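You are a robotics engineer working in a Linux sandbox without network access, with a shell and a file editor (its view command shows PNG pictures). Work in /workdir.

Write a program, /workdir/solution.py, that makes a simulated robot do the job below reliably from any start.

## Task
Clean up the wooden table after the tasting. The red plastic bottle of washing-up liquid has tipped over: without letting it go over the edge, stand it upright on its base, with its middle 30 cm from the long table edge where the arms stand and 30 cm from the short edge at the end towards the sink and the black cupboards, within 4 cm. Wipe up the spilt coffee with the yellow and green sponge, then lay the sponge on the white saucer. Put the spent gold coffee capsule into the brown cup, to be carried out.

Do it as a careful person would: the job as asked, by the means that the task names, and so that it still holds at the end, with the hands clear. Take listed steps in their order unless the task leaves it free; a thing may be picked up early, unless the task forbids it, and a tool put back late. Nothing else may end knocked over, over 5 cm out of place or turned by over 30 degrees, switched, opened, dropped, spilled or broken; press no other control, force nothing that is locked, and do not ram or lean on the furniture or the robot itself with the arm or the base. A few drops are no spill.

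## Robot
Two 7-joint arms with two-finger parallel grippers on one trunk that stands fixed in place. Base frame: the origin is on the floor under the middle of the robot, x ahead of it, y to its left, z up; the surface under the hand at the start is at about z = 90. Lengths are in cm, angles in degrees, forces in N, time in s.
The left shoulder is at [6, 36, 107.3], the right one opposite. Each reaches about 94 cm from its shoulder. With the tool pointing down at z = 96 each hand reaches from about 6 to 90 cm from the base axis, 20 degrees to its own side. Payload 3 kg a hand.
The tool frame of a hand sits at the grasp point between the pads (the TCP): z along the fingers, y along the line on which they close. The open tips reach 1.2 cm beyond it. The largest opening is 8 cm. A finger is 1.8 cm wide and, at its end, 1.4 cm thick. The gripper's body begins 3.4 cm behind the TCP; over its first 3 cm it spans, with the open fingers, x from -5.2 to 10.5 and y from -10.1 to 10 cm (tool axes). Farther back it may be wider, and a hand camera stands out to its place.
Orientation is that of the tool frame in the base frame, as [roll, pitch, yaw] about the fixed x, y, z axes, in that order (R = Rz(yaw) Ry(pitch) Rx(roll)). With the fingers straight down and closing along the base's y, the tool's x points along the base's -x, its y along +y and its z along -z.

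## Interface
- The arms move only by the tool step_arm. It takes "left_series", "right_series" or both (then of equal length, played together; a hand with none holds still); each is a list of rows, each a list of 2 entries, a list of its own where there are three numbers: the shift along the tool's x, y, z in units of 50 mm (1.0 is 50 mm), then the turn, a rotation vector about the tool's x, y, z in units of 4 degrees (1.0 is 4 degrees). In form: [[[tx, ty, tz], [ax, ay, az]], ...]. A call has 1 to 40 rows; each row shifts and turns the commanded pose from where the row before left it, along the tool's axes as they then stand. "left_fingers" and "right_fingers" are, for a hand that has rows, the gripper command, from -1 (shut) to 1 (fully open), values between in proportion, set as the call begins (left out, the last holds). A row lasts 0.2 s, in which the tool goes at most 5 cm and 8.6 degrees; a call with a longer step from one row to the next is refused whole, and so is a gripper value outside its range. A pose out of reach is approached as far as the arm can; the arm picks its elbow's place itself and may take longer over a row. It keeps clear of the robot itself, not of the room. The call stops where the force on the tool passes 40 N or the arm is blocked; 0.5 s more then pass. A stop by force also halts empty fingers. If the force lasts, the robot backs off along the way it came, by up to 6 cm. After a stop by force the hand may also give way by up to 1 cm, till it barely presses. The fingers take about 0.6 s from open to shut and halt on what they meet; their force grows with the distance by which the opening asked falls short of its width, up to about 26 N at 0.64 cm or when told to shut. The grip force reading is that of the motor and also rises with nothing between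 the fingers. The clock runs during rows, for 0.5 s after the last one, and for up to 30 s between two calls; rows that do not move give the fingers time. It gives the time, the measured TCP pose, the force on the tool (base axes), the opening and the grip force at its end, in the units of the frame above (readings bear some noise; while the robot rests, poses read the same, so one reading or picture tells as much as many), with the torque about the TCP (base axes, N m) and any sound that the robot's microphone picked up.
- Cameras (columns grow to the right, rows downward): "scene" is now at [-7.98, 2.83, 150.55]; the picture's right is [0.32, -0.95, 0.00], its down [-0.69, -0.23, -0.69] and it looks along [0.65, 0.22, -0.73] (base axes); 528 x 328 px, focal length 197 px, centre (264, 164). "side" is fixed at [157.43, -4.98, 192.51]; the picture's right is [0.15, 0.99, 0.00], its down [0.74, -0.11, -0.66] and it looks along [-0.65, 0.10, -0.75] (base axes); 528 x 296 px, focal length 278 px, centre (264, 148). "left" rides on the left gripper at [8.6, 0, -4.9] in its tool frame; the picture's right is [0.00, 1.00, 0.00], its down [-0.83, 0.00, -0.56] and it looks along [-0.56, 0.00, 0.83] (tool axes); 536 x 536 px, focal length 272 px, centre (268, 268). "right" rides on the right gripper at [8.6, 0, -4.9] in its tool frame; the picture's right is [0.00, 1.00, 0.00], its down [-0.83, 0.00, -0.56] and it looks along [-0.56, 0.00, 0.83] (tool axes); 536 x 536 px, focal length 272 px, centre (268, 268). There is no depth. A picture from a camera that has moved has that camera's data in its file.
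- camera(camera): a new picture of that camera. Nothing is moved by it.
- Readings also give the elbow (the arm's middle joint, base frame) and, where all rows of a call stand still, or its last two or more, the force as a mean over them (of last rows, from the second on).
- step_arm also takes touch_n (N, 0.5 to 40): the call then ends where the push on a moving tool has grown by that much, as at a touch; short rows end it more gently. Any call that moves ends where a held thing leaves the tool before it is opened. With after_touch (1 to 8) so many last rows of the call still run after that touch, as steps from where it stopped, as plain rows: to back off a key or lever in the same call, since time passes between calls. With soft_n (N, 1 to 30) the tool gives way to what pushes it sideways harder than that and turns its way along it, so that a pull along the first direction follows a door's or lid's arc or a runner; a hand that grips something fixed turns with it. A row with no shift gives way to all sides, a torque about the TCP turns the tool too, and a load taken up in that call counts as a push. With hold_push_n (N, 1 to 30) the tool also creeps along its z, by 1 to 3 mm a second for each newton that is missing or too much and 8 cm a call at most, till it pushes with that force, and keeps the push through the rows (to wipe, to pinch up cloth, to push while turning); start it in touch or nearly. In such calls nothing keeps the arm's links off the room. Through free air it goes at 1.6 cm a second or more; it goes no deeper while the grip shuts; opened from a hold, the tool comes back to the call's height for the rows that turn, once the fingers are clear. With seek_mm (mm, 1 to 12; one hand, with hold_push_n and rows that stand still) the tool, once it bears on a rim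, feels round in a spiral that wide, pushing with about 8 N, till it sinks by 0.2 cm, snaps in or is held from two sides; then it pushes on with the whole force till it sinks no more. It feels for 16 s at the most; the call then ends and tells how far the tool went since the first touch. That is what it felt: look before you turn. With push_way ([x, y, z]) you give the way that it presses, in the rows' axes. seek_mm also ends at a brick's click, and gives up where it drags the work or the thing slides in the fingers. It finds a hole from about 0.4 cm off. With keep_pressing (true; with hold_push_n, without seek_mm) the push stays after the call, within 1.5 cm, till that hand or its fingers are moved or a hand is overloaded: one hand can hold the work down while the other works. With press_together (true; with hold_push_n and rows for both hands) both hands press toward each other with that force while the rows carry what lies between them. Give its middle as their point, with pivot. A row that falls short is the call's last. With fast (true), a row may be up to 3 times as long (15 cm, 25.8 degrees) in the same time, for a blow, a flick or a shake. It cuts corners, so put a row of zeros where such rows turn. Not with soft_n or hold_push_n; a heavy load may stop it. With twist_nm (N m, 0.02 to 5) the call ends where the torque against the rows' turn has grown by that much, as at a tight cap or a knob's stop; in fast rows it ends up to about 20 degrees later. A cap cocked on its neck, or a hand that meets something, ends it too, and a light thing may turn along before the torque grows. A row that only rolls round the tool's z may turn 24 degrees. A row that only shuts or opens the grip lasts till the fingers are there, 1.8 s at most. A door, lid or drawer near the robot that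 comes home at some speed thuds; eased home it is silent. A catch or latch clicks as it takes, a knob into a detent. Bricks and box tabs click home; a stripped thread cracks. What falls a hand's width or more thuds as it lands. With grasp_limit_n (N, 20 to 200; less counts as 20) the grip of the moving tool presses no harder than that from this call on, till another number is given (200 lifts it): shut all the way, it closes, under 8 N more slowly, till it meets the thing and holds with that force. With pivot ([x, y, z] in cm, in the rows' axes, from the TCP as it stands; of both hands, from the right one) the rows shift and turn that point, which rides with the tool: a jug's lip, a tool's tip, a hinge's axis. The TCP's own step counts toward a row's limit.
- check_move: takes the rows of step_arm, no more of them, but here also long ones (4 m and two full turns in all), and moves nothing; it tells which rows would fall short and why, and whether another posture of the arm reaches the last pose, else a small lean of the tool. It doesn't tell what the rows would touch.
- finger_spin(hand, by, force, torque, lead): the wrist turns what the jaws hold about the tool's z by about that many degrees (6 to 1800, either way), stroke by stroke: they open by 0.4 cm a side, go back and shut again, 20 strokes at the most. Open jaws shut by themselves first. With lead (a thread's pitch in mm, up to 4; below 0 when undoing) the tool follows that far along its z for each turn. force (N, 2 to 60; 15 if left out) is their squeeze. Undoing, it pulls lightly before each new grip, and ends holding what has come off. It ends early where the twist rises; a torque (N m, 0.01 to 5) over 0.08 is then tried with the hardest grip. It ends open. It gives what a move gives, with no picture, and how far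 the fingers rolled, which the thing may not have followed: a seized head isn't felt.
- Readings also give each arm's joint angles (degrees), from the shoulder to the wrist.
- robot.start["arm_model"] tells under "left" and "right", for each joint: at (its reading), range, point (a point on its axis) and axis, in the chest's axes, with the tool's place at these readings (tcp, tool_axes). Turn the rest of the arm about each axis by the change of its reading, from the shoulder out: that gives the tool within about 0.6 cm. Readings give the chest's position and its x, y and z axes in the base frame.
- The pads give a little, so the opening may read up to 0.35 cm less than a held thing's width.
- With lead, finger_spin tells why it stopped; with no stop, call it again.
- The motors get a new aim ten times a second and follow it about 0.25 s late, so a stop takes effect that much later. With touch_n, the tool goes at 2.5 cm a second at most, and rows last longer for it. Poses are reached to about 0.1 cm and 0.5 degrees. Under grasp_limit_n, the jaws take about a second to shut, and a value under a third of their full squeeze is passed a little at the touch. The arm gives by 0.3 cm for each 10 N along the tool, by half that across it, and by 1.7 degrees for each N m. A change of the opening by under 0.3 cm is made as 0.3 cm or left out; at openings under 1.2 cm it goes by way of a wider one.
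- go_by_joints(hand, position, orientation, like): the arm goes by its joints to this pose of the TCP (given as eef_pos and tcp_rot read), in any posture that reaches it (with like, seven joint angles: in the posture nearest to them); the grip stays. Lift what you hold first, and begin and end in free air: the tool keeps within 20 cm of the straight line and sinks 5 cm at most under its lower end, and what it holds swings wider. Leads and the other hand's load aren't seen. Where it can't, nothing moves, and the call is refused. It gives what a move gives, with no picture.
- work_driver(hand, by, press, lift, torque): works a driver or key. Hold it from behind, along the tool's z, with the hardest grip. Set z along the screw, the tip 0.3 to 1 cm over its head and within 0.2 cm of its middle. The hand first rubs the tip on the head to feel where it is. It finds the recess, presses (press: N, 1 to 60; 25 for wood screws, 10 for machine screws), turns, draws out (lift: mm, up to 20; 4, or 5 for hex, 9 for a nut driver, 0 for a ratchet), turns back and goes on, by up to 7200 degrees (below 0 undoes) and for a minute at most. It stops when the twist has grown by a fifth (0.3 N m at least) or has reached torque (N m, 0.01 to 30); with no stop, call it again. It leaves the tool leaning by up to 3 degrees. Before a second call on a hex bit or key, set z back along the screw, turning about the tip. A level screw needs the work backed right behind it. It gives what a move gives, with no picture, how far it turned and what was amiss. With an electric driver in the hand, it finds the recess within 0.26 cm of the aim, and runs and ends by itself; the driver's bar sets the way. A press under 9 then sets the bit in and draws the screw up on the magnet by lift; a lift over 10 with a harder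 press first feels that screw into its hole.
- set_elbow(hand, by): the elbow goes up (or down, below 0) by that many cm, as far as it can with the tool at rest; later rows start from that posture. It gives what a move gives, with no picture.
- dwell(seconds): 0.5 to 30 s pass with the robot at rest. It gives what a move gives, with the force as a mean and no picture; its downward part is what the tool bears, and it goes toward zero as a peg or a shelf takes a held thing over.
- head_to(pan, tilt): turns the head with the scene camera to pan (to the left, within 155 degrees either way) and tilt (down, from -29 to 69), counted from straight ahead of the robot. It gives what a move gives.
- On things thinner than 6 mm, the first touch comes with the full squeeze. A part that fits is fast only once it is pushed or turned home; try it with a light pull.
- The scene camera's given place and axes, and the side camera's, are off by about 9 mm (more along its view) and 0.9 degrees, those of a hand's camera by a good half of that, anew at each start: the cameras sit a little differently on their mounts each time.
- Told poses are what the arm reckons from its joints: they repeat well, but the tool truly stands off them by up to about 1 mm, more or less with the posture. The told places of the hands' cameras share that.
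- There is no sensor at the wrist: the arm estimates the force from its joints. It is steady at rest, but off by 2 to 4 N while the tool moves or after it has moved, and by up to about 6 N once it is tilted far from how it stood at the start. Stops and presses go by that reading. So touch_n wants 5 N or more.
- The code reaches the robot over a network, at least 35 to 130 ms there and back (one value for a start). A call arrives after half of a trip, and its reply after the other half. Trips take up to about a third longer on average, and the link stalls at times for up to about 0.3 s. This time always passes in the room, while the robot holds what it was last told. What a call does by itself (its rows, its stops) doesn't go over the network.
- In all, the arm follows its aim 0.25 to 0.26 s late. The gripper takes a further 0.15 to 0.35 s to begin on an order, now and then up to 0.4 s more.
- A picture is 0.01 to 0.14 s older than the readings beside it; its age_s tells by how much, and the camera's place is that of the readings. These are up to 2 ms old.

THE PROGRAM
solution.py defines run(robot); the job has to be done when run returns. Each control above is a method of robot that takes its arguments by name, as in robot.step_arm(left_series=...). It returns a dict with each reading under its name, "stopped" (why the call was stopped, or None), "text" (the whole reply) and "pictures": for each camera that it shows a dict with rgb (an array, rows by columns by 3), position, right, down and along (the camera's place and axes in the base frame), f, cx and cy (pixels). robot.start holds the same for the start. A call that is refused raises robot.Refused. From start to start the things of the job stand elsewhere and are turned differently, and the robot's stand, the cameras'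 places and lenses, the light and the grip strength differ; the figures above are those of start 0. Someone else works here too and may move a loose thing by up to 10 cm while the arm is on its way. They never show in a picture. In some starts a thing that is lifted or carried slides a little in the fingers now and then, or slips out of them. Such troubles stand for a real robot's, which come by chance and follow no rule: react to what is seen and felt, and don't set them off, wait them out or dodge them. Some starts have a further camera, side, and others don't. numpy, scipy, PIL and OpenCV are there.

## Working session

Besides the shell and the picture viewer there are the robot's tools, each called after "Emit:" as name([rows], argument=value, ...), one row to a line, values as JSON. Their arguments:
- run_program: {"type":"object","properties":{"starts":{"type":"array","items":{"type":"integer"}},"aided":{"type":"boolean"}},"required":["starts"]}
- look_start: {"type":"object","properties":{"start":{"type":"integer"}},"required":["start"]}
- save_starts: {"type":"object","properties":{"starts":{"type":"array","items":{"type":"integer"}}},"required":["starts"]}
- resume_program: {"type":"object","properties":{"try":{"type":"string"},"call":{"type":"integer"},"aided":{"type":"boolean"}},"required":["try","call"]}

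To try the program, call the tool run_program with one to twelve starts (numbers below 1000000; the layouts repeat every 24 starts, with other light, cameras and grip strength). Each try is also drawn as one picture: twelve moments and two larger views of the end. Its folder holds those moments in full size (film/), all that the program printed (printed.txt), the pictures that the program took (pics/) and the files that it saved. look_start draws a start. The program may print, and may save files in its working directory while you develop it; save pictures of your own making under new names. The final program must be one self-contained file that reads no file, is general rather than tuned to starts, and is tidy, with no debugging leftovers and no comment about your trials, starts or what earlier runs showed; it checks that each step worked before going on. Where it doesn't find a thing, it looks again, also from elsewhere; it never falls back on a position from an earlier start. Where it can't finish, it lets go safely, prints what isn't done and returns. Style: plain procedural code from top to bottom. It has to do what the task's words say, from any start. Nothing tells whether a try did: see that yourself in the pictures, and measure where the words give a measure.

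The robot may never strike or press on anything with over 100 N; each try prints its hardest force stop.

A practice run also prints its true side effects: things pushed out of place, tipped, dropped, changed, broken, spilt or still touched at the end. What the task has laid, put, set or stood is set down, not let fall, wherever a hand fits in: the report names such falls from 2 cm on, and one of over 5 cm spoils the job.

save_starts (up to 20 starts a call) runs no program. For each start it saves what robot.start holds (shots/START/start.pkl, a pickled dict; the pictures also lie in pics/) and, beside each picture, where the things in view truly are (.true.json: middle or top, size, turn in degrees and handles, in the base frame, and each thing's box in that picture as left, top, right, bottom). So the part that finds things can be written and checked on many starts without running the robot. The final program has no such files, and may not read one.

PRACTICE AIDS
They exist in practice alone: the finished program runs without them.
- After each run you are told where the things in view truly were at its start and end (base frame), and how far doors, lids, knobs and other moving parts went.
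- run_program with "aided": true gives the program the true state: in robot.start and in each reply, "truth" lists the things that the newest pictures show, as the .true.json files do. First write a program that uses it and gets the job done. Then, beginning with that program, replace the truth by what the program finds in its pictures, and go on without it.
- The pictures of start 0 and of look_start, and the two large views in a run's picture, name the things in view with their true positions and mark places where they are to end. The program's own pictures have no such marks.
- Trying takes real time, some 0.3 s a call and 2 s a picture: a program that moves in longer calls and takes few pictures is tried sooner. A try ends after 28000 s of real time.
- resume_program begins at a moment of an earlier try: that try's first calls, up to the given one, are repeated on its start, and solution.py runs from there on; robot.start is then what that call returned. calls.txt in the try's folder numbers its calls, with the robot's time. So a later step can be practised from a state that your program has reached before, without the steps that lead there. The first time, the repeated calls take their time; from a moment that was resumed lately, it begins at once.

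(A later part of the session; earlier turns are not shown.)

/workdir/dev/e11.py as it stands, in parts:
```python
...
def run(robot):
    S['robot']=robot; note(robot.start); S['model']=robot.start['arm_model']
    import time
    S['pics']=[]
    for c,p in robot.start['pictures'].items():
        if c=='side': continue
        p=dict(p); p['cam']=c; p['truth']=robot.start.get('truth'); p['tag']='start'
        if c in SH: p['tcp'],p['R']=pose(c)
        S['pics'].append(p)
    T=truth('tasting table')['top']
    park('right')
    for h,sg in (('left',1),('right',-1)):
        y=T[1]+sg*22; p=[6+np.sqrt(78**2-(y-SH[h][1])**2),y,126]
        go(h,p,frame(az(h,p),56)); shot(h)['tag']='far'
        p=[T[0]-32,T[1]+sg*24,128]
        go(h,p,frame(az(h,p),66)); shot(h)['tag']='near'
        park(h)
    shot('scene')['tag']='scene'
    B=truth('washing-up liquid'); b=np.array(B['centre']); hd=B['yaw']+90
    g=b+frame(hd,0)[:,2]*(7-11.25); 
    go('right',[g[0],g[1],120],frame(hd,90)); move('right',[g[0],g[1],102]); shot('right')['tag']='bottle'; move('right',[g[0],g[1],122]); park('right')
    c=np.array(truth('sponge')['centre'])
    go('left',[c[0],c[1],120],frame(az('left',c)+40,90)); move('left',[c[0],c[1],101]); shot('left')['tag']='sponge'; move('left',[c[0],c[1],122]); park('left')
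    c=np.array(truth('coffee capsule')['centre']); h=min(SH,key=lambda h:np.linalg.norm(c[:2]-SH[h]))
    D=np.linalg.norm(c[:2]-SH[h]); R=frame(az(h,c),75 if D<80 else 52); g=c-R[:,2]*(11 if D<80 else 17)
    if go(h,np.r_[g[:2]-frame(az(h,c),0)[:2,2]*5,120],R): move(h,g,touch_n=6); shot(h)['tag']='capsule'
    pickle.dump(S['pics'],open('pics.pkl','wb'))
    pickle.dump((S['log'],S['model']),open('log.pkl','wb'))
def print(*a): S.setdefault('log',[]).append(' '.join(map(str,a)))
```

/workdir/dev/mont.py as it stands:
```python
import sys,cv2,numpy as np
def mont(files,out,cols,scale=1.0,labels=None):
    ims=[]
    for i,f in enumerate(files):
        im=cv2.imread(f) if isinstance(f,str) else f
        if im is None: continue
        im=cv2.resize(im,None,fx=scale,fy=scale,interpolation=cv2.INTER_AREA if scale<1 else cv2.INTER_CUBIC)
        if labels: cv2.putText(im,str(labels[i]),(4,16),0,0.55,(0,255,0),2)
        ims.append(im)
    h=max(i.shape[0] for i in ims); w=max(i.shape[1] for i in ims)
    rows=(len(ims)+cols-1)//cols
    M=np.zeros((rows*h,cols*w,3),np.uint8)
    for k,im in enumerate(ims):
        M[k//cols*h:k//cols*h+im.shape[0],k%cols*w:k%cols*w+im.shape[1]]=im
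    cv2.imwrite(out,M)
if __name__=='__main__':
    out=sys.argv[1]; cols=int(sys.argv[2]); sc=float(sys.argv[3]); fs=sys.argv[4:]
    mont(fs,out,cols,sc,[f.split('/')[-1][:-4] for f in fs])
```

```bash
cd /workdir; ls runs | tail -3; python3 -c "
import pickle,glob
for f in sorted(glob.glob('runs/018*/log.pkl')):
    print(f); print('\n'.join(l[:200] for l in pickle.load(open(f,'rb'))[0]))
"; python3 dev/mont.py dev/m.png 4 0.85 runs/018_start3/pics/*.png
```

```text
018_start0
018_start3
018_start5
runs/018_start0/log.pkl
joints right [ 28. -62. 128.] err [-0.02  0.03 -0.01] q [-48.1, -43.8, -1.1, 129.6, -0.8, 84.2, -179.0] t 5.9 
joints left [ 83.54  44.5  126.  ] err [ 0.06  0.01 -0.02] q [-7.7, 23.8, 2.0, 70.6, -1.1, 51.7, -179.6] t 10.5 
joints left [ 38.   46.5 128. ] err [-0.03  0.06  0.  ] q [-13.9, -53.8, -2.5, 140.1, -3.3, 69.7, -177.2] t 13.6 
joints left [ 28.  62. 128.] err [-0.02  0.02  0.01] q [-48.3, -43.9, -1.0, 129.7, -0.7, 84.0, -179.2] t 15.4 
joints right [ 74.93   0.5  126.  ] err [ 0.05 -0.09  0.07] q [25.8, 23.6, 2.8, 70.7, -1.6, 51.7, -179.5] t 19.0 
joints right [ 38.   -1.5 128. ] err [0.02 0.02 0.04] q [47.8, -29.5, -0.5, 125.0, -0.5, 60.5, -179.6] t 22.2 
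joints right [ 28. -62. 128.] err [0.01 0.   0.05] q [-48.1, -43.7, -1.0, 129.5, -0.9, 84.3, -179.0] t 25.8 
joints right [ 45.65  13.17 120.  ] err [ 0.07  0.04 -0.06] q [49.2, 13.5, 2.2, 82.0, -0.5, 84.5, -127.6] t 29.6 
move right [ 45.65  13.17 102.  ] err [-0.1  -0.03  0.01] rot 0.1 F [-1.3, -0.6, 0.3] T [0.02, -0.25, 0.07] w 8.0 0.0 q [47.6, 16.8, 3.9, 103.8, -1.3, 59.3, -127.0] t 31.2 
move right [ 45.65  13.17 122.  ] err [ 0.07 -0.07  0.04] rot 0.1 F [-1.0, 0.1, -1.7] T [-0.08, -0.17, 0.16] w 8.0 0.0 q [46.1, 14.0, 5.9, 78.3, -1.4, 87.7, -127.1] t 32.9 
joints right [ 28. -62. 128.] err [ 0.01  0.04 -0.01] q [-48.0, -43.7, -1.1, 129.5, -0.8, 84.4, -179.2] t 36.4 
joints left [ 29.1  53.3 120. ] err [0.01 0.01 0.01] q [-34.2, -49.4, -1.8, 141.8, -1.3, 87.6, -138.5] t 38.2 
move left [ 29.1  53.3 101. ] err [-0.04  0.02  0.09] rot 0.2 F [-0.1, 1.0, -0.8] T [-0.17, -0.1, -0.05] w 8.0 0.0 q [-34.3, -45.5, -3.0, 167.8, -2.3, 57.9, -138.4] t 39.8 
move left [ 29.1  53.3 122. ] err [ 0.03 -0.1  -0.16] rot 0.1 F [-0.6, 2.0, -0.8] T [-0.25, -0.14, 0.16] w 8.0 0.1 q [-33.8, -48.9, -1.9, 138.9, -1.3, 90.0, -138.3] t 41.7 
joints left [ 28.  62. 128.] err [-0.04  0.06  0.01] q [-48.2, -43.8, -1.0, 129.6, -1.0, 84.1, -179.2] t 43.4 
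joints left [ 56.53  13.49 120.  ] err [ 0.04 -0.01  0.  ] q [22.8, -10.6, 1.2, 115.8, 0.1, 59.9, -179.9] t 46.4 
move left [ 61.1   11.46 101.93] err [ 0.06 -0.11  0.04] rot 0.1 F [-0.6, 1.3, -0.6] T [-0.25, 0.01, -0.02] w 8.0 0.0 q [22.5, 6.4, 1.6, 123.2, -0.5, 35.6, -179.3] t 54.5 
runs/018_start3/log.pkl
joints right [ 28. -62. 128.] err [-0.08  0.    0.04] q [-48.0, -43.8, -1.2, 129.6, -0.9, 84.2, -179.3] t 6.1 
joints left [ 81.8  54.4 126. ] err [ 0.04 -0.02  0.  ] q [-14.1, 23.6, 0.7, 70.8, -0.5, 51.7, -179.6] t 10.7 
joints left [ 38.   56.4 128. ] err [-0.01 -0.03  0.02] q [-30.6, -46.0, -1.3, 136.2, -1.1, 65.7, -179.1] t 13.5 
joints left [ 28.  62. 128.] err [ 0.02 -0.01 -0.01] q [-48.2, -43.7, -0.9, 129.5, -0.8, 84.3, -179.0] t 14.8 
joints right [ 68.7  10.4 126. ] err [ 0.    0.05 -0.05] q [34.3, 23.9, 3.1, 70.4, -2.0, 52.1, -179.1] t 17.9 
joints right [ 38.    8.4 128. ] err [0. 0. 0.] q [53.4, -16.2, 0.7, 113.5, 0.2, 58.6, -180.3] t 19.9 
joints right [ 28. -62. 128.] err [ 0.01  0.02 -0.01] q [-48.0, -43.8, -1.0, 129.6, -0.9, 84.2, -178.9] t 23.6 
joints right [ 48.95  19.7  120.  ] err [-0.07 -0.01  0.03] q [50.0, 32.5, 4.1, 53.2, -2.4, 94.6, -101.5] t 27.3 
move right [ 48.95  19.7  102.  ] err [0.08 0.02 0.04] rot 0.1 F [-0.6, -0.4, 0.8] T [0.01, 0.16, -0.11] w 8.0 0.0 q [50.3, 30.4, 2.6, 82.9, -1.6, 66.7, -101.7] t 28.8 
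move right [ 48.95  19.7  122.  ] err [-0.05  0.   -0.03] rot 0.1 F [-0.7, 0.8, 0.2] T [0.04, -0.02, 0.02] w 8.0 0.0 q [50.1, 35.3, 4.5, 45.5, -2.7, 99.4, -101.5] t 30.6 
joints right [ 28. -62. 128.] err [-0.02 -0.02 -0.03] q [-48.1, -43.8, -1.1, 129.6, -0.7, 84.2, -179.3] t 34.2 
joints left [ 24.9  66.3 120. ] err [ 0.04 -0.01  0.03] q [-59.7, -36.6, 1.3, 134.1, 0.8, 82.6, -140.8] t 35.9 
move left [ 24.9  66.3 101. ] err [-0.09  0.05 -0.02] rot 0.0 F [0.8, 0.2, 0.0] T [-0.14, 0.02, 0.23] w 8.0 0.1 q [-58.4, -29.4, 0.2, 157.5, 0.2, 52.0, -140.3] t 37.4 
move left [ 24.9  66.3 122. ] err [ 0.02 -0.1  -0.01] rot 0.1 F [1.2, -0.2, -1.3] T [-0.17, -0.03, 0.18] w 8.0 0.0 q [-58.7, -36.4, 0.6, 131.1, 0.4, 85.3, -140.2] t 39.3 
joints left [ 28.  62. 128.] err [-0.02  0.03 -0.02] q [-48.0, -43.7, -1.1, 129.5, -1.1, 84.3, -179.3] t 40.9 
joints left [ 69.31  23.34 120.  ] err [-0.03 -0.03 -0.09] q [4.4, 5.9, 7.3, 96.7, -0.9, 62.5, -179.5] t 43.5 
move left [ 74.21  22.36 101.93] err [0.05 0.04 0.1 ] rot 0.1 F [0.8, 0.8, -0.4] T [-0.22, -0.03, 0.0] w 8.0 0.0 q [10.1, 21.1, 1.3, 102.0, -0.6, 41.8, -179.7] t 51.5 
runs/018_start5/log.pkl
joints right [ 28. -62. 128.] err [-0.02  0.02  0.02] q [-48.2, -43.7, -1.0, 129.5, -0.7, 84.3, -179.2] t 4.7 
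joints left [ 72.04  -5.5  126.  ] err [0.03 0.03 0.08] q [30.3, 23.7, 2.4, 70.6, -1.3, 51.7, -179.3] t 10.6 
joints left [ 38.   -3.5 128. ] err [-0.06  0.01 -0.01] q [50.8, -23.1, 0.2, 119.8, 0.0, 59.2, -179.9] t 12.9 
joints left [ 28.  62. 128.] err [-0.03 -0.01  0.03] q [-48.0, -43.9, -1.1, 129.7, -0.9, 84.0, -179.1] t 16.6 
joints right [ 82.82 -49.5  126.  ] err [ 0.02  0.03 -0.05] q [-12.2, 23.5, 3.1, 71.1, -2.0, 51.3, -179.0] t 19.5 
joints right [ 38.  -51.5 128. ] err [ 0.   -0.07 -0.05] q [-21.6, -50.4, -2.7, 138.6, -3.2, 67.6, -177.3] t 22.5 
joints right [ 28. -62. 128.] err [ 0.   -0.05 -0.01] q [-48.1, -43.7, -1.1, 129.6, -0.9, 84.1, -179.3] t 24.1 
joints right [ 51.25 -36.83 120.  ] err [ 0.03 -0.03  0.01] q [-1.5, -19.5, 0.4, 120.4, 0.1, 79.1, -180.2] t 27.1 
move right [ 51.25 -36.83 102.  ] err [-0.06  0.08  0.07] rot 0.0 F [0.6, -1.2, -0.3] T [0.19, 0.11, -0.1] w 7.99 0.1 q [-0.2, -12.8, -0.7, 140.8, -0.2, 51.9, -179.8] t 29.4 
move right [ 51.25 -36.83 122.  ] err [-0.   -0.08 -0.02] rot 0.1 F [0.6, -0.4, -0.9] T [0.0, -0.1, -0.12] w 7.99 0.0 q [-1.5, -19.5, 0.3, 117.5, 0.1, 82.0, -180.2] t 31.1 
joints right [ 28. -62. 128.] err [-0.06 -0.01  0.02] q [-48.2, -43.9, -1.1, 129.7, -0.7, 84.1, -179.0] t 33.2 
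joints left [ 25.1  -3.8 120. ] err [-0.04  0.   -0.03] q [63.1, -21.7, 1.1, 122.5, 0.4, 79.0, -140.2] t 37.1 
move left [ 25.1  -3.8 101. ] err [-0.06  0.12  0.09] rot 0.1 F [1.0, 0.1, 1.1] T [-0.15, 0.19, 0.04] w 7.99 0.1 q [62.5, -14.0, 1.8, 143.7, 0.6, 50.1, -140.4] t 38.7 
move left [ 25.1  -3.8 122. ] err [ 0.02 -0.13 -0.08] rot 0.1 F [0.1, -0.4, -0.1] T [-0.03, -0.1, 0.05] w 7.99 0.1 q [61.8, -21.3, 2.1, 119.3, 0.8, 81.8, -140.6] t 40.6 
joints left [ 28.  62. 128.] err [ 0.03  0.04 -0.05] q [-48.1, -43.7, -1.1, 129.6, -0.7, 84.2, -179.1] t 44.6 
joints right [ 68.94 -19.52 120.  ] err [-0.05 -0.07  0.02] q [11.7, -2.3, 2.9, 116.6, 0.2, 27.9, -179.9] t 47.9 
move right [ 73.78 -18.25 104.7 ] err [ 0.04 -0.03  0.04] rot 0.0 F [-0.4, 2.0, -0.6] T [-0.08, -0.2, -0.04] w 7.99 0.1 q [14.7, 15.8, 0.0, 116.6, -0.1, 9.8, -179.6] t 55.1 
```

View /workdir/dev/m.png

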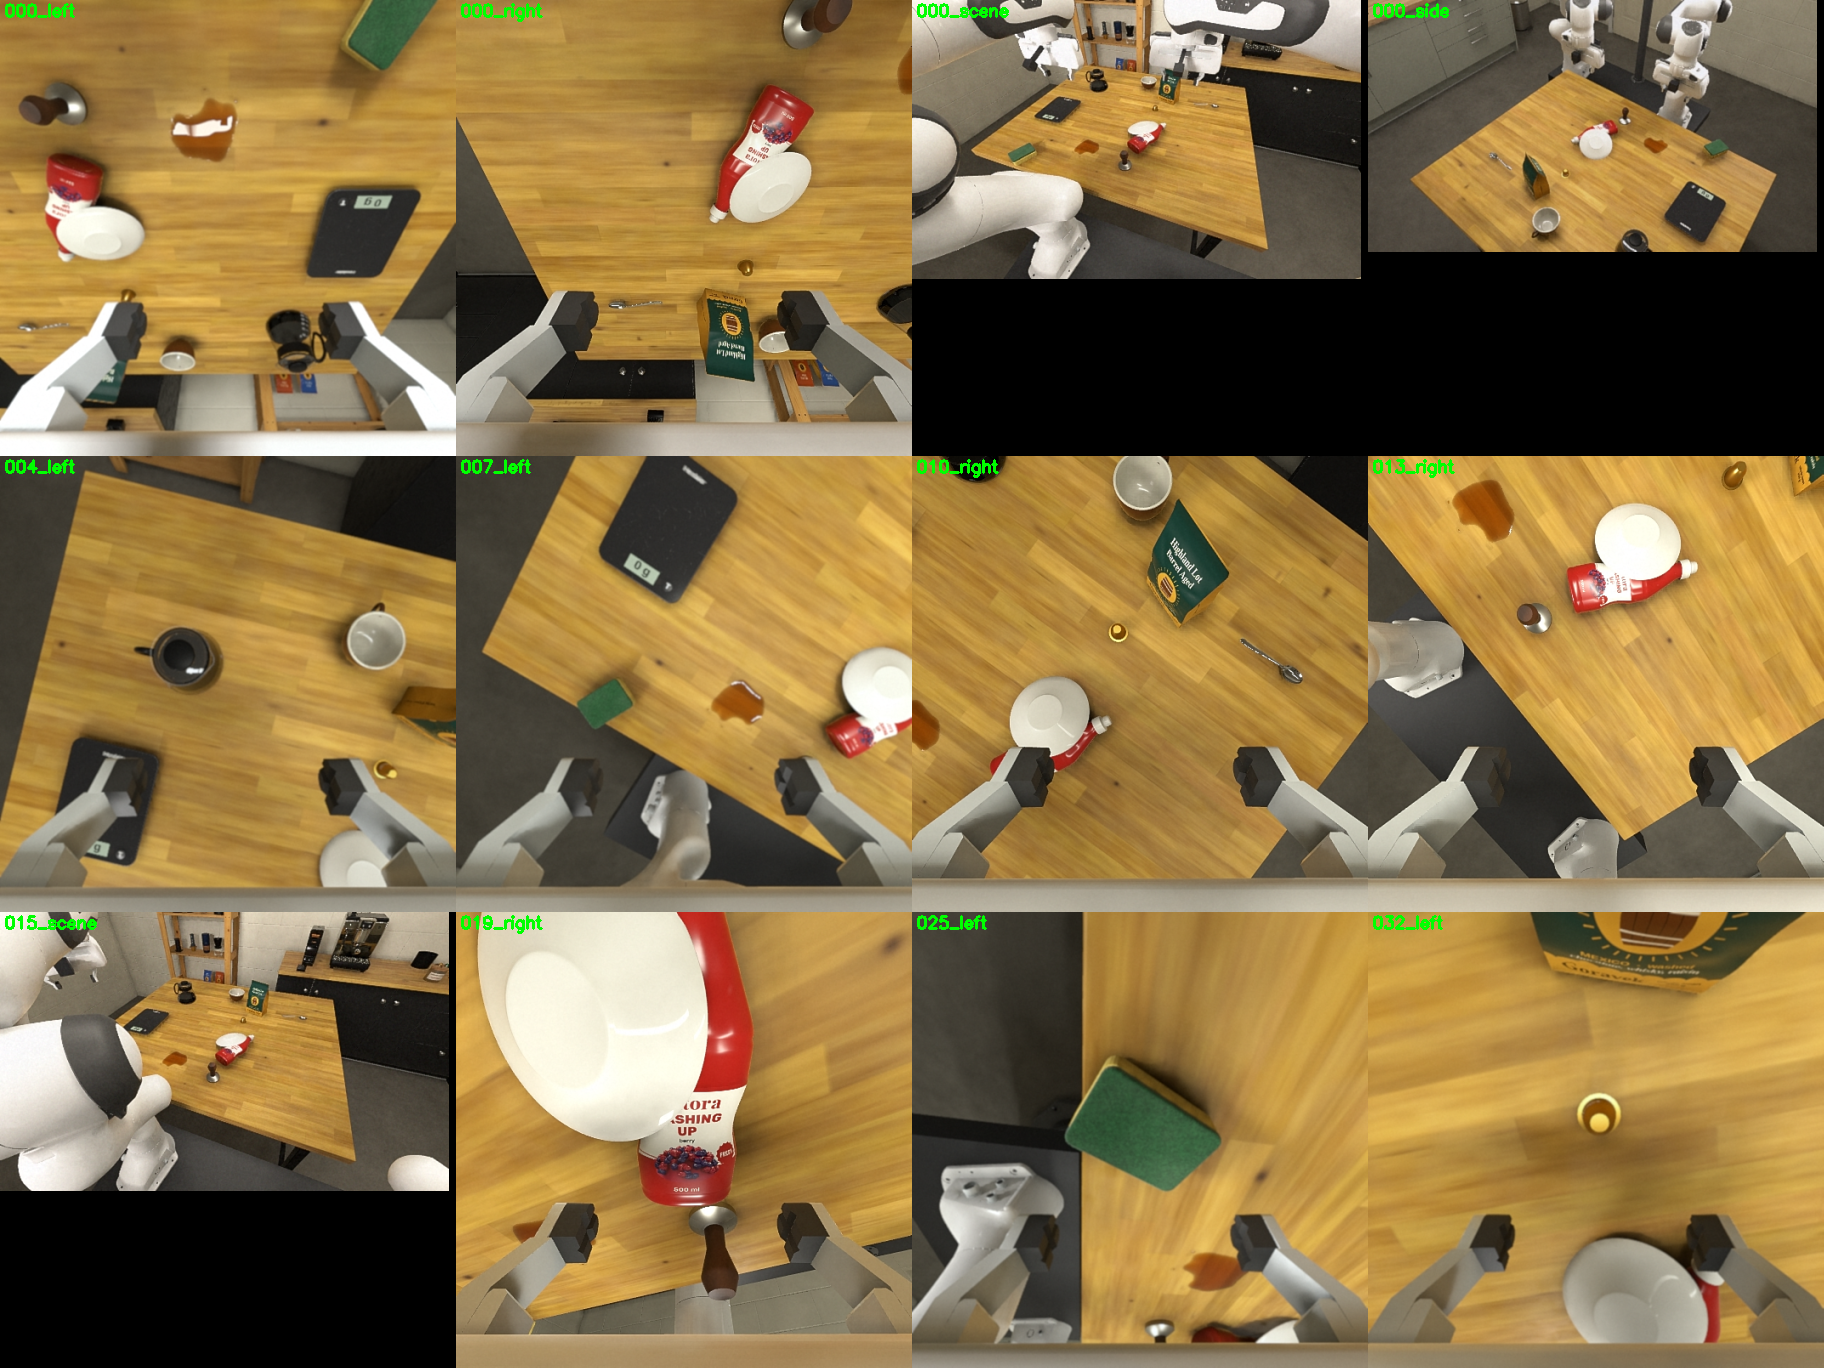

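```bash
cd /workdir && sed -i 's/78\*\*2/74**2/; s/y,126\]/y,134]/; s/sg\*24,128\]/sg*24,134]/; s/az(h,p),66)/az(h,p),60)/; s/T\[0\]-32/T[0]-33/' dev/e11.py && cat dev/lib0.py dev/kin0.py dev/e11.py > solution.py
```

```text
(no output)
```

Emit:
run_program(starts=[25,26,27,28,30,31,32,33,34,35,36,37], aided=true)

```text
start 25: the program ran to its end; ended at 53 s after 25 calls; force stops 0; side effects: sponge was laid on the spill, not wiped over it; picture: runs/019_start25/film.png
truly, at the start (base frame, cm): washing-up liquid middle [45.9, 6.8, 92.5], turned -91.0 degrees; tasting table top [70.0, 12.5, 90.0], turned -90.0 degrees; sponge middle [29.7, 57.1, 91.6]; saucer middle [55.2, 33.2, 91.0], turned -117.0 degrees; coffee capsule middle [62.1, 15.3, 91.3], turned -115.0 degrees; coffee cup middle [96.0, 21.3, 92.9], turned -142.0 degrees; kitchen scale tare button middle [47.4, 51.2, 91.9], slid to -0.0 (shut 0.0, open 0.2); kitchen scale middle [56.0, 56.7, 90.9], turned -90.0 degrees; tamper middle [31.9, 6.7, 94.1], turned -90.0 degrees
truly, at the end (base frame, cm): washing-up liquid middle [45.9, 6.8, 92.5], turned -91.0 degrees; tasting table top [70.0, 12.5, 90.0], turned -90.0 degrees; sponge middle [29.7, 57.1, 91.6]; saucer middle [55.2, 33.2, 91.0], turned -117.0 degrees; coffee capsule middle [62.1, 15.3, 91.3], turned -115.0 degrees; coffee cup middle [96.0, 21.3, 92.9], turned -142.0 degrees; tamper middle [31.9, 6.7, 94.1], turned -90.0 degrees; coffee bag middle [89.2, -3.1, 99.2], turned -109.0 degrees; server lid middle [88.3, 43.3, 101.7], turned -86.0 degrees; coffee server middle [88.2, 44.4, 96.0], turned -86.0 degrees; kitchen scale middle [56.0, 56.7, 90.9], turned -90.0 degrees
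truly, parts that move: kitchen scale tare button slides from 0 (shut) to 2 (open) mm: -0 at the start, -0 to -0 on the way, -0 at the end

start 26: the program ran to its end; ended at 51 s after 25 calls; force stops 0; side effects: sponge was laid on the spill, not wiped over it; picture: runs/019_start26/film.png
truly, at the start (base frame, cm): washing-up liquid middle [50.9, 2.0, 92.5], turned -91.0 degrees; tasting table top [75.0, 7.5, 90.0], turned -90.0 degrees; sponge middle [34.9, 53.4, 91.6]; saucer middle [65.4, 18.9, 91.0], turned 83.0 degrees; coffee capsule middle [95.7, 21.8, 91.3], turned -72.0 degrees; coffee cup middle [91.2, 7.3, 92.9], turned -164.0 degrees; kitchen scale tare button middle [52.4, 46.4, 91.9], slid to -0.0 (shut 0.0, open 0.2); kitchen scale middle [61.0, 51.9, 90.9], turned -90.0 degrees; tamper middle [36.9, 1.9, 94.1], turned -90.0 degrees
truly, at the end (base frame, cm): washing-up liquid middle [50.9, 2.0, 92.5], turned -91.0 degrees; tasting table top [75.0, 7.5, 90.0], turned -90.0 degrees; sponge middle [34.9, 53.4, 91.6]; saucer middle [65.4, 18.9, 91.0], turned 83.0 degrees; coffee capsule middle [95.7, 21.8, 91.3], turned -72.0 degrees; coffee cup middle [91.2, 7.3, 92.9], turned -164.0 degrees; server lid middle [93.3, 38.3, 101.7], turned -86.0 degrees; coffee server middle [93.2, 39.4, 96.0], turned -86.0 degrees; coffee bag middle [94.2, -8.1, 99.2], turned -109.0 degrees; kitchen scale middle [61.0, 51.9, 90.9], turned -90.0 degrees
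truly, parts that move: kitchen scale tare button slides from 0 (shut) to 2 (open) mm: -0 at the start, -0 to -0 on the way, -0 at the end

start 27: the program ran to its end; ended at 53 s after 25 calls; force stops 0; side effects: sponge was laid on the spill, not wiped over it; picture: runs/019_start27/film.png
truly, at the start (base frame, cm): washing-up liquid middle [52.8, 17.9, 92.5], turned -115.0 degrees; tasting table top [70.0, 32.4, 90.0], turned -90.0 degrees; sponge middle [24.9, 66.3, 91.6]; saucer middle [57.3, 22.8, 93.5], turned -3.0 degrees; coffee capsule middle [77.0, 21.8, 91.3], turned 127.0 degrees; coffee cup middle [100.6, 32.5, 92.9], turned 179.0 degrees; tamper middle [34.6, 23.0, 94.1], turned -90.0 degrees; kitchen scale tare button middle [50.0, 67.5, 91.9], slid to -0.0 (shut 0.0, open 0.2)
truly, at the end (base frame, cm): washing-up liquid middle [52.8, 17.9, 92.5], turned -115.0 degrees; tasting table top [70.0, 32.4, 90.0], turned -90.0 degrees; sponge middle [24.9, 66.3, 91.6]; saucer middle [57.3, 22.8, 93.5], turned -3.0 degrees; coffee capsule middle [77.0, 21.8, 91.3], turned 127.0 degrees; coffee cup middle [100.6, 32.5, 92.9], turned 179.0 degrees; coffee bag middle [89.2, 16.9, 99.2], turned -109.0 degrees; teaspoon middle [90.0, -5.0, 90.7], turned -90.0 degrees; tamper middle [34.6, 23.0, 94.1], turned -90.0 degrees; server lid middle [88.3, 63.3, 101.7], turned -86.0 degrees; coffee server middle [88.2, 64.4, 96.0], turned -86.0 degrees
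truly, parts that move: kitchen scale tare button slides from 0 (shut) to 2 (open) mm: -0 at the start, -0 to -0 on the way, -0 at the end

start 28: the program ran to its end; ended at 52 s after 25 calls; force stops 0; side effects: sponge was laid on the spill, not wiped over it; picture: runs/019_start28/film.png
truly, at the start (base frame, cm): washing-up liquid middle [55.2, 3.1, 92.5], turned -91.0 degrees; tasting table top [70.0, 12.5, 90.0], turned -90.0 degrees; sponge middle [42.7, 41.2, 91.6]; saucer middle [62.8, 22.6, 91.0], turned -53.0 degrees; coffee capsule middle [71.4, 39.4, 91.3], turned -38.0 degrees; coffee cup middle [91.0, 17.8, 92.9], turned 123.0 degrees; tamper middle [41.2, 3.0, 94.1], turned -90.0 degrees; kitchen scale tare button middle [56.7, 47.5, 91.9], slid to -0.0 (shut 0.0, open 0.2); kitchen scale middle [65.3, 53.0, 90.9], turned -90.0 degrees
truly, at the end (base frame, cm): washing-up liquid middle [55.2, 3.1, 92.5], turned -91.0 degrees; tasting table top [70.0, 12.5, 90.0], turned -90.0 degrees; sponge middle [42.7, 41.2, 91.6]; saucer middle [62.8, 22.6, 91.0], turned -53.0 degrees; coffee capsule middle [71.4, 39.4, 91.3], turned -38.0 degrees; coffee cup middle [91.0, 17.8, 92.9], turned 123.0 degrees; kitchen scale tare button middle [56.7, 47.5, 91.9], slid to -0.0 (shut 0.0, open 0.2); kitchen scale middle [65.3, 53.0, 90.9], turned -90.0 degrees; server lid middle [88.3, 43.3, 101.7], turned -86.0 degrees; coffee server middle [88.2, 44.4, 96.0], turned -86.0 degrees
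truly, parts that move: kitchen scale tare button slides from 0 (shut) to 2 (open) mm: -0 at the start, -0 to -0 on the way, -0 at the end

start 30: the program ran to its end; ended at 53 s after 25 calls; force stops 0; side effects: sponge was laid on the spill, not wiped over it; picture: runs/019_start30/film.png
truly, at the start (base frame, cm): washing-up liquid middle [58.9, -7.1, 92.5], turned -90.0 degrees; tasting table top [70.0, 2.5, 90.0], turned -90.0 degrees; sponge middle [44.1, 38.5, 91.6]; saucer middle [56.2, 10.0, 91.0], turned -79.0 degrees; coffee capsule middle [75.7, -49.9, 91.3], turned 47.0 degrees; coffee cup middle [94.2, 6.8, 92.9], turned -108.0 degrees; kitchen scale tare button middle [58.2, 37.5, 91.9], slid to -0.0 (shut 0.0, open 0.2); tamper middle [42.8, -7.0, 94.1], turned -90.0 degrees; kitchen scale middle [66.8, 43.0, 90.9], turned -90.0 degrees; server lid middle [88.3, 33.3, 101.7], turned -86.0 degrees
truly, at the end (base frame, cm): washing-up liquid middle [58.9, -7.1, 92.5], turned -90.0 degrees; tasting table top [70.0, 2.5, 90.0], turned -90.0 degrees; sponge middle [44.1, 38.5, 91.6]; saucer middle [56.2, 10.0, 91.0], turned -79.0 degrees; coffee capsule middle [75.7, -49.9, 91.3], turned 47.0 degrees; coffee cup middle [94.2, 6.8, 92.9], turned -108.0 degrees; teaspoon middle [90.0, -35.0, 90.7], turned -90.0 degrees; coffee bag middle [89.2, -13.1, 99.2], turned -109.0 degrees
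truly, parts that move: kitchen scale tare button slides from 0 (shut) to 2 (open) mm: -0 at the start, -0 to -0 on the way, -0 at the end

start 31: the program ran to its end; ended at 56 s after 25 calls; force stops 0; side effects: sponge was laid on the spill, not wiped over it; picture: runs/019_start31/film.png
truly, at the start (base frame, cm): washing-up liquid middle [49.7, -16.9, 92.5], turned -91.0 degrees; tasting table top [70.0, -7.6, 90.0], turned -90.0 degrees; sponge middle [24.7, 34.6, 91.6]; saucer middle [64.9, 10.8, 91.0], turned 91.0 degrees; coffee capsule middle [75.8, 6.9, 91.3], turned 84.0 degrees; coffee cup middle [91.5, -4.1, 92.9], turned 22.0 degrees; kitchen scale tare button middle [51.2, 27.5, 91.9], slid to -0.0 (shut 0.0, open 0.2); tamper middle [35.7, -17.0, 94.1], turned -90.0 degrees; kitchen scale middle [59.8, 33.0, 90.9], turned -90.0 degrees; server lid middle [88.3, 23.3, 101.7], turned -86.0 degrees
truly, at the end (base frame, cm): washing-up liquid middle [49.7, -16.9, 92.5], turned -91.0 degrees; tasting table top [70.0, -7.6, 90.0], turned -90.0 degrees; sponge middle [24.7, 34.6, 91.6]; saucer middle [64.9, 10.8, 91.0], turned 91.0 degrees; coffee capsule middle [75.8, 6.9, 91.3], turned 84.0 degrees; coffee cup middle [91.5, -4.1, 92.9], turned 22.0 degrees; server lid middle [88.3, 23.3, 101.7], turned -86.0 degrees; coffee server middle [88.2, 24.4, 96.0], turned -86.0 degrees; kitchen scale middle [59.8, 33.0, 90.9], turned -90.0 degrees; coffee bag middle [89.2, -23.1, 99.2], turned -109.0 degrees
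truly, parts that move: kitchen scale tare button slides from 0 (shut) to 2 (open) mm: -0 at the start, -0 to -0 on the way, -0 at the end

start 32: the program ran to its end; ended at 54 s after 25 calls; force stops 0; side effects: sponge was laid on the spill, not wiped over it; picture: runs/019_start32/film.png
truly, at the start (base frame, cm): washing-up liquid middle [50.9, 1.6, 92.5], turned -91.0 degrees; tasting table top [75.0, 7.4, 90.0], turned -90.0 degrees; sponge middle [47.9, 36.2, 91.6]; saucer middle [74.5, 29.6, 91.0], turned 167.0 degrees; coffee capsule middle [68.9, 6.0, 91.3], turned 120.0 degrees; coffee cup middle [95.2, 22.0, 92.9], turned 175.0 degrees; tamper middle [36.9, 1.5, 94.1], turned -90.0 degrees; kitchen scale tare button middle [52.4, 46.0, 91.9], slid to -0.0 (shut 0.0, open 0.2); kitchen scale middle [61.0, 51.5, 90.9], turned -90.0 degrees
truly, at the end (base frame, cm): washing-up liquid middle [50.9, 1.6, 92.5], turned -91.0 degrees; tasting table top [75.0, 7.4, 90.0], turned -90.0 degrees; sponge middle [47.9, 36.2, 91.6]; saucer middle [74.5, 29.6, 91.0], turned 167.0 degrees; coffee capsule middle [68.9, 6.0, 91.3], turned 120.0 degrees; coffee cup middle [95.2, 22.0, 92.9], turned 175.0 degrees; tamper middle [36.9, 1.5, 94.1], turned -90.0 degrees; coffee bag middle [94.2, -8.1, 99.2], turned -109.0 degrees; server lid middle [93.3, 38.3, 101.7], turned -86.0 degrees; coffee server middle [93.2, 39.4, 96.0], turned -86.0 degrees
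truly, parts that move: kitchen scale tare button slides from 0 (shut) to 2 (open) mm: -0 at the start, -0 to -0 on the way, -0 at the end

start 33: the program ran to its end; ended at 52 s after 25 calls; force stops 0; side effects: sponge was laid on the spill, not wiped over it; picture: runs/019_start33/film.png
truly, at the start (base frame, cm): washing-up liquid middle [48.9, 3.1, 92.5], turned -91.0 degrees; tasting table top [70.0, 12.4, 90.0], turned -90.0 degrees; sponge middle [38.7, 56.2, 91.6]; saucer middle [60.6, 16.6, 91.0], turned 15.0 degrees; coffee capsule middle [76.7, 39.6, 91.3], turned 177.0 degrees; coffee cup middle [99.5, 21.3, 92.9], turned -128.0 degrees; tamper middle [34.9, 3.0, 94.1], turned -90.0 degrees; kitchen scale tare button middle [50.4, 47.5, 91.9], slid to -0.0 (shut 0.0, open 0.2); kitchen scale middle [59.0, 53.0, 90.9], turned -90.0 degrees
truly, at the end (base frame, cm): washing-up liquid middle [48.9, 3.1, 92.5], turned -91.0 degrees; tasting table top [70.0, 12.4, 90.0], turned -90.0 degrees; sponge middle [38.7, 56.2, 91.6]; saucer middle [60.6, 16.6, 91.0], turned 15.0 degrees; coffee capsule middle [76.7, 39.6, 91.3], turned 177.0 degrees; coffee cup middle [99.5, 21.3, 92.9], turned -128.0 degrees; server lid middle [88.3, 43.3, 101.7], turned -86.0 degrees; coffee server middle [88.2, 44.4, 96.0], turned -86.0 degrees; kitchen scale middle [59.0, 53.0, 90.9], turned -90.0 degrees; kitchen scale tare button middle [50.4, 47.5, 91.9], slid to -0.0 (shut 0.0, open 0.2)
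truly, parts that move: kitchen scale tare button slides from 0 (shut) to 2 (open) mm: -0 at the start, -0 to -0 on the way, -0 at the end

start 34: the program ran to its end; ended at 54 s after 25 calls; force stops 0; side effects: sponge was laid on the spill, not wiped over it; picture: runs/019_start34/film.png
truly, at the start (base frame, cm): washing-up liquid middle [53.6, 3.1, 92.5], turned -91.0 degrees; tasting table top [70.0, 12.5, 90.0], turned -90.0 degrees; sponge middle [39.3, 36.6, 91.6]; saucer middle [59.9, 32.9, 91.0], turned 112.0 degrees; coffee capsule middle [78.4, 22.7, 91.3], turned 15.0 degrees; coffee cup middle [99.0, 15.6, 92.9], turned -157.0 degrees; kitchen scale tare button middle [55.1, 47.5, 91.9], slid to -0.0 (shut 0.0, open 0.2); tamper middle [39.6, 3.0, 94.1], turned -90.0 degrees; kitchen scale middle [63.7, 53.0, 90.9], turned -90.0 degrees
truly, at the end (base frame, cm): washing-up liquid middle [53.6, 3.1, 92.5], turned -91.0 degrees; tasting table top [70.0, 12.5, 90.0], turned -90.0 degrees; sponge middle [39.3, 36.6, 91.6]; saucer middle [59.9, 32.9, 91.0], turned 112.0 degrees; coffee capsule middle [78.4, 22.7, 91.3], turned 15.0 degrees; coffee cup middle [99.0, 15.6, 92.9], turned -157.0 degrees; server lid middle [88.3, 43.3, 101.7], turned -86.0 degrees; coffee server middle [88.2, 44.4, 96.0], turned -86.0 degrees; coffee bag middle [89.2, -3.1, 99.2], turned -109.0 degrees; kitchen scale tare button middle [55.1, 47.5, 91.9], slid to -0.0 (shut 0.0, open 0.2); kitchen scale middle [63.7, 53.0, 90.9], turned -90.0 degrees; tamper middle [39.6, 3.0, 94.1], turned -90.0 degrees
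truly, parts that move: kitchen scale tare button slides from 0 (shut) to 2 (open) mm: -0 at the start, -0 to -0 on the way, -0 at the end

start 35: the program ran to its end; ended at 51 s after 25 calls; force stops 0; side effects: sponge was laid on the spill, not wiped over it; picture: runs/019_start35/film.png
truly, at the start (base frame, cm): washing-up liquid middle [57.3, 0.2, 92.5], turned -106.0 degrees; tasting table top [80.0, 7.4, 90.0], turned -90.0 degrees; sponge middle [44.0, 61.5, 91.6]; saucer middle [68.7, 8.3, 91.0], turned 156.0 degrees; coffee capsule middle [89.5, -7.4, 91.3], turned 61.0 degrees; coffee cup middle [96.8, 9.2, 92.9], turned -157.0 degrees; kitchen scale tare button middle [57.4, 45.7, 91.9], slid to -0.0 (shut 0.0, open 0.2); kitchen scale middle [66.0, 51.2, 90.9], turned -90.0 degrees
truly, at the end (base frame, cm): washing-up liquid middle [57.3, 0.2, 92.5], turned -106.0 degrees; tasting table top [80.0, 7.4, 90.0], turned -90.0 degrees; sponge middle [44.0, 61.5, 91.6]; saucer middle [68.7, 8.3, 91.0], turned 156.0 degrees; coffee capsule middle [89.5, -7.4, 91.3], turned 61.0 degrees; coffee cup middle [96.8, 9.2, 92.9], turned -157.0 degrees; coffee bag middle [99.2, -8.1, 99.2], turned -109.0 degrees; teaspoon middle [100.0, -30.0, 90.7], turned -90.0 degrees; tamper middle [42.0, 1.2, 94.1], turned -90.0 degrees
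truly, parts that move: kitchen scale tare button slides from 0 (shut) to 2 (open) mm: -0 at the start, -0 to -0 on the way, -0 at the end

start 36: the program ran to its end; ended at 55 s after 25 calls; force stops 0; side effects: sponge was laid on the spill, not wiped over it; picture: runs/019_start36/film.png
truly, at the start (base frame, cm): washing-up liquid middle [47.9, 11.0, 92.5], turned -86.0 degrees; tasting table top [70.0, 12.4, 90.0], turned -90.0 degrees; sponge middle [34.0, 67.0, 91.6]; saucer middle [57.6, 8.5, 92.1], turned -117.0 degrees; coffee capsule middle [71.4, 43.9, 91.3], turned -136.0 degrees; coffee cup middle [96.5, 26.2, 92.9], turned -20.0 degrees; kitchen scale tare button middle [47.4, 54.7, 91.9], slid to -0.0 (shut 0.0, open 0.2); tamper middle [32.0, 10.2, 94.1], turned -90.0 degrees; coffee bag middle [89.2, -3.1, 99.2], turned -109.0 degrees
truly, at the end (base frame, cm): washing-up liquid middle [47.9, 11.0, 92.5], turned -86.0 degrees; tasting table top [70.0, 12.4, 90.0], turned -90.0 degrees; sponge middle [34.0, 67.0, 91.6]; saucer middle [57.6, 8.5, 92.1], turned -117.0 degrees; coffee capsule middle [71.4, 43.9, 91.3], turned -136.0 degrees; coffee cup middle [96.5, 26.2, 92.9], turned -20.0 degrees; server lid middle [88.3, 43.3, 101.7], turned -86.0 degrees; coffee server middle [88.2, 44.4, 96.0], turned -86.0 degrees; kitchen scale middle [56.0, 60.2, 90.9], turned -90.0 degrees; kitchen scale tare button middle [47.4, 54.7, 91.9], slid to -0.0 (shut 0.0, open 0.2)
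truly, parts that move: kitchen scale tare button slides from 0 (shut) to 2 (open) mm: -0 at the start, -0 to -0 on the way, -0 at the end

start 37: the program ran to its end; ended at 55 s after 25 calls; force stops 0; side effects: sponge was laid on the spill, not wiped over it; picture: runs/019_start37/film.png
truly, at the start (base frame, cm): washing-up liquid middle [49.1, 3.1, 92.5], turned -91.0 degrees; tasting table top [70.0, 12.4, 90.0], turned -90.0 degrees; sponge middle [28.7, 24.1, 91.6]; saucer middle [60.0, 12.3, 91.0], turned -55.0 degrees; coffee capsule middle [70.0, -2.4, 91.3], turned 42.0 degrees; coffee cup middle [83.5, 19.1, 92.9], turned 10.0 degrees; kitchen scale tare button middle [50.6, 47.5, 91.9], slid to -0.0 (shut 0.0, open 0.2); kitchen scale middle [59.2, 53.0, 90.9], turned -90.0 degrees; tamper middle [35.1, 3.0, 94.1], turned -90.0 degrees; server lid middle [88.3, 43.3, 101.7], turned -86.0 degrees
truly, at the end (base frame, cm): washing-up liquid middle [49.1, 3.1, 92.5], turned -91.0 degrees; tasting table top [70.0, 12.4, 90.0], turned -90.0 degrees; sponge middle [28.7, 24.1, 91.6]; saucer middle [60.0, 12.3, 91.0], turned -55.0 degrees; coffee capsule middle [70.0, -2.4, 91.3], turned 42.0 degrees; coffee cup middle [83.5, 19.1, 92.9], turned 10.0 degrees; coffee bag middle [89.2, -3.1, 99.2], turned -109.0 degrees; tamper middle [35.1, 3.0, 94.1], turned -90.0 degrees; teaspoon middle [90.0, -25.0, 90.7], turned -90.0 degrees
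truly, parts that move: kitchen scale tare button slides from 0 (shut) to 2 (open) mm: -0 at the start, -0 to -0 on the way, -0 at the end
```

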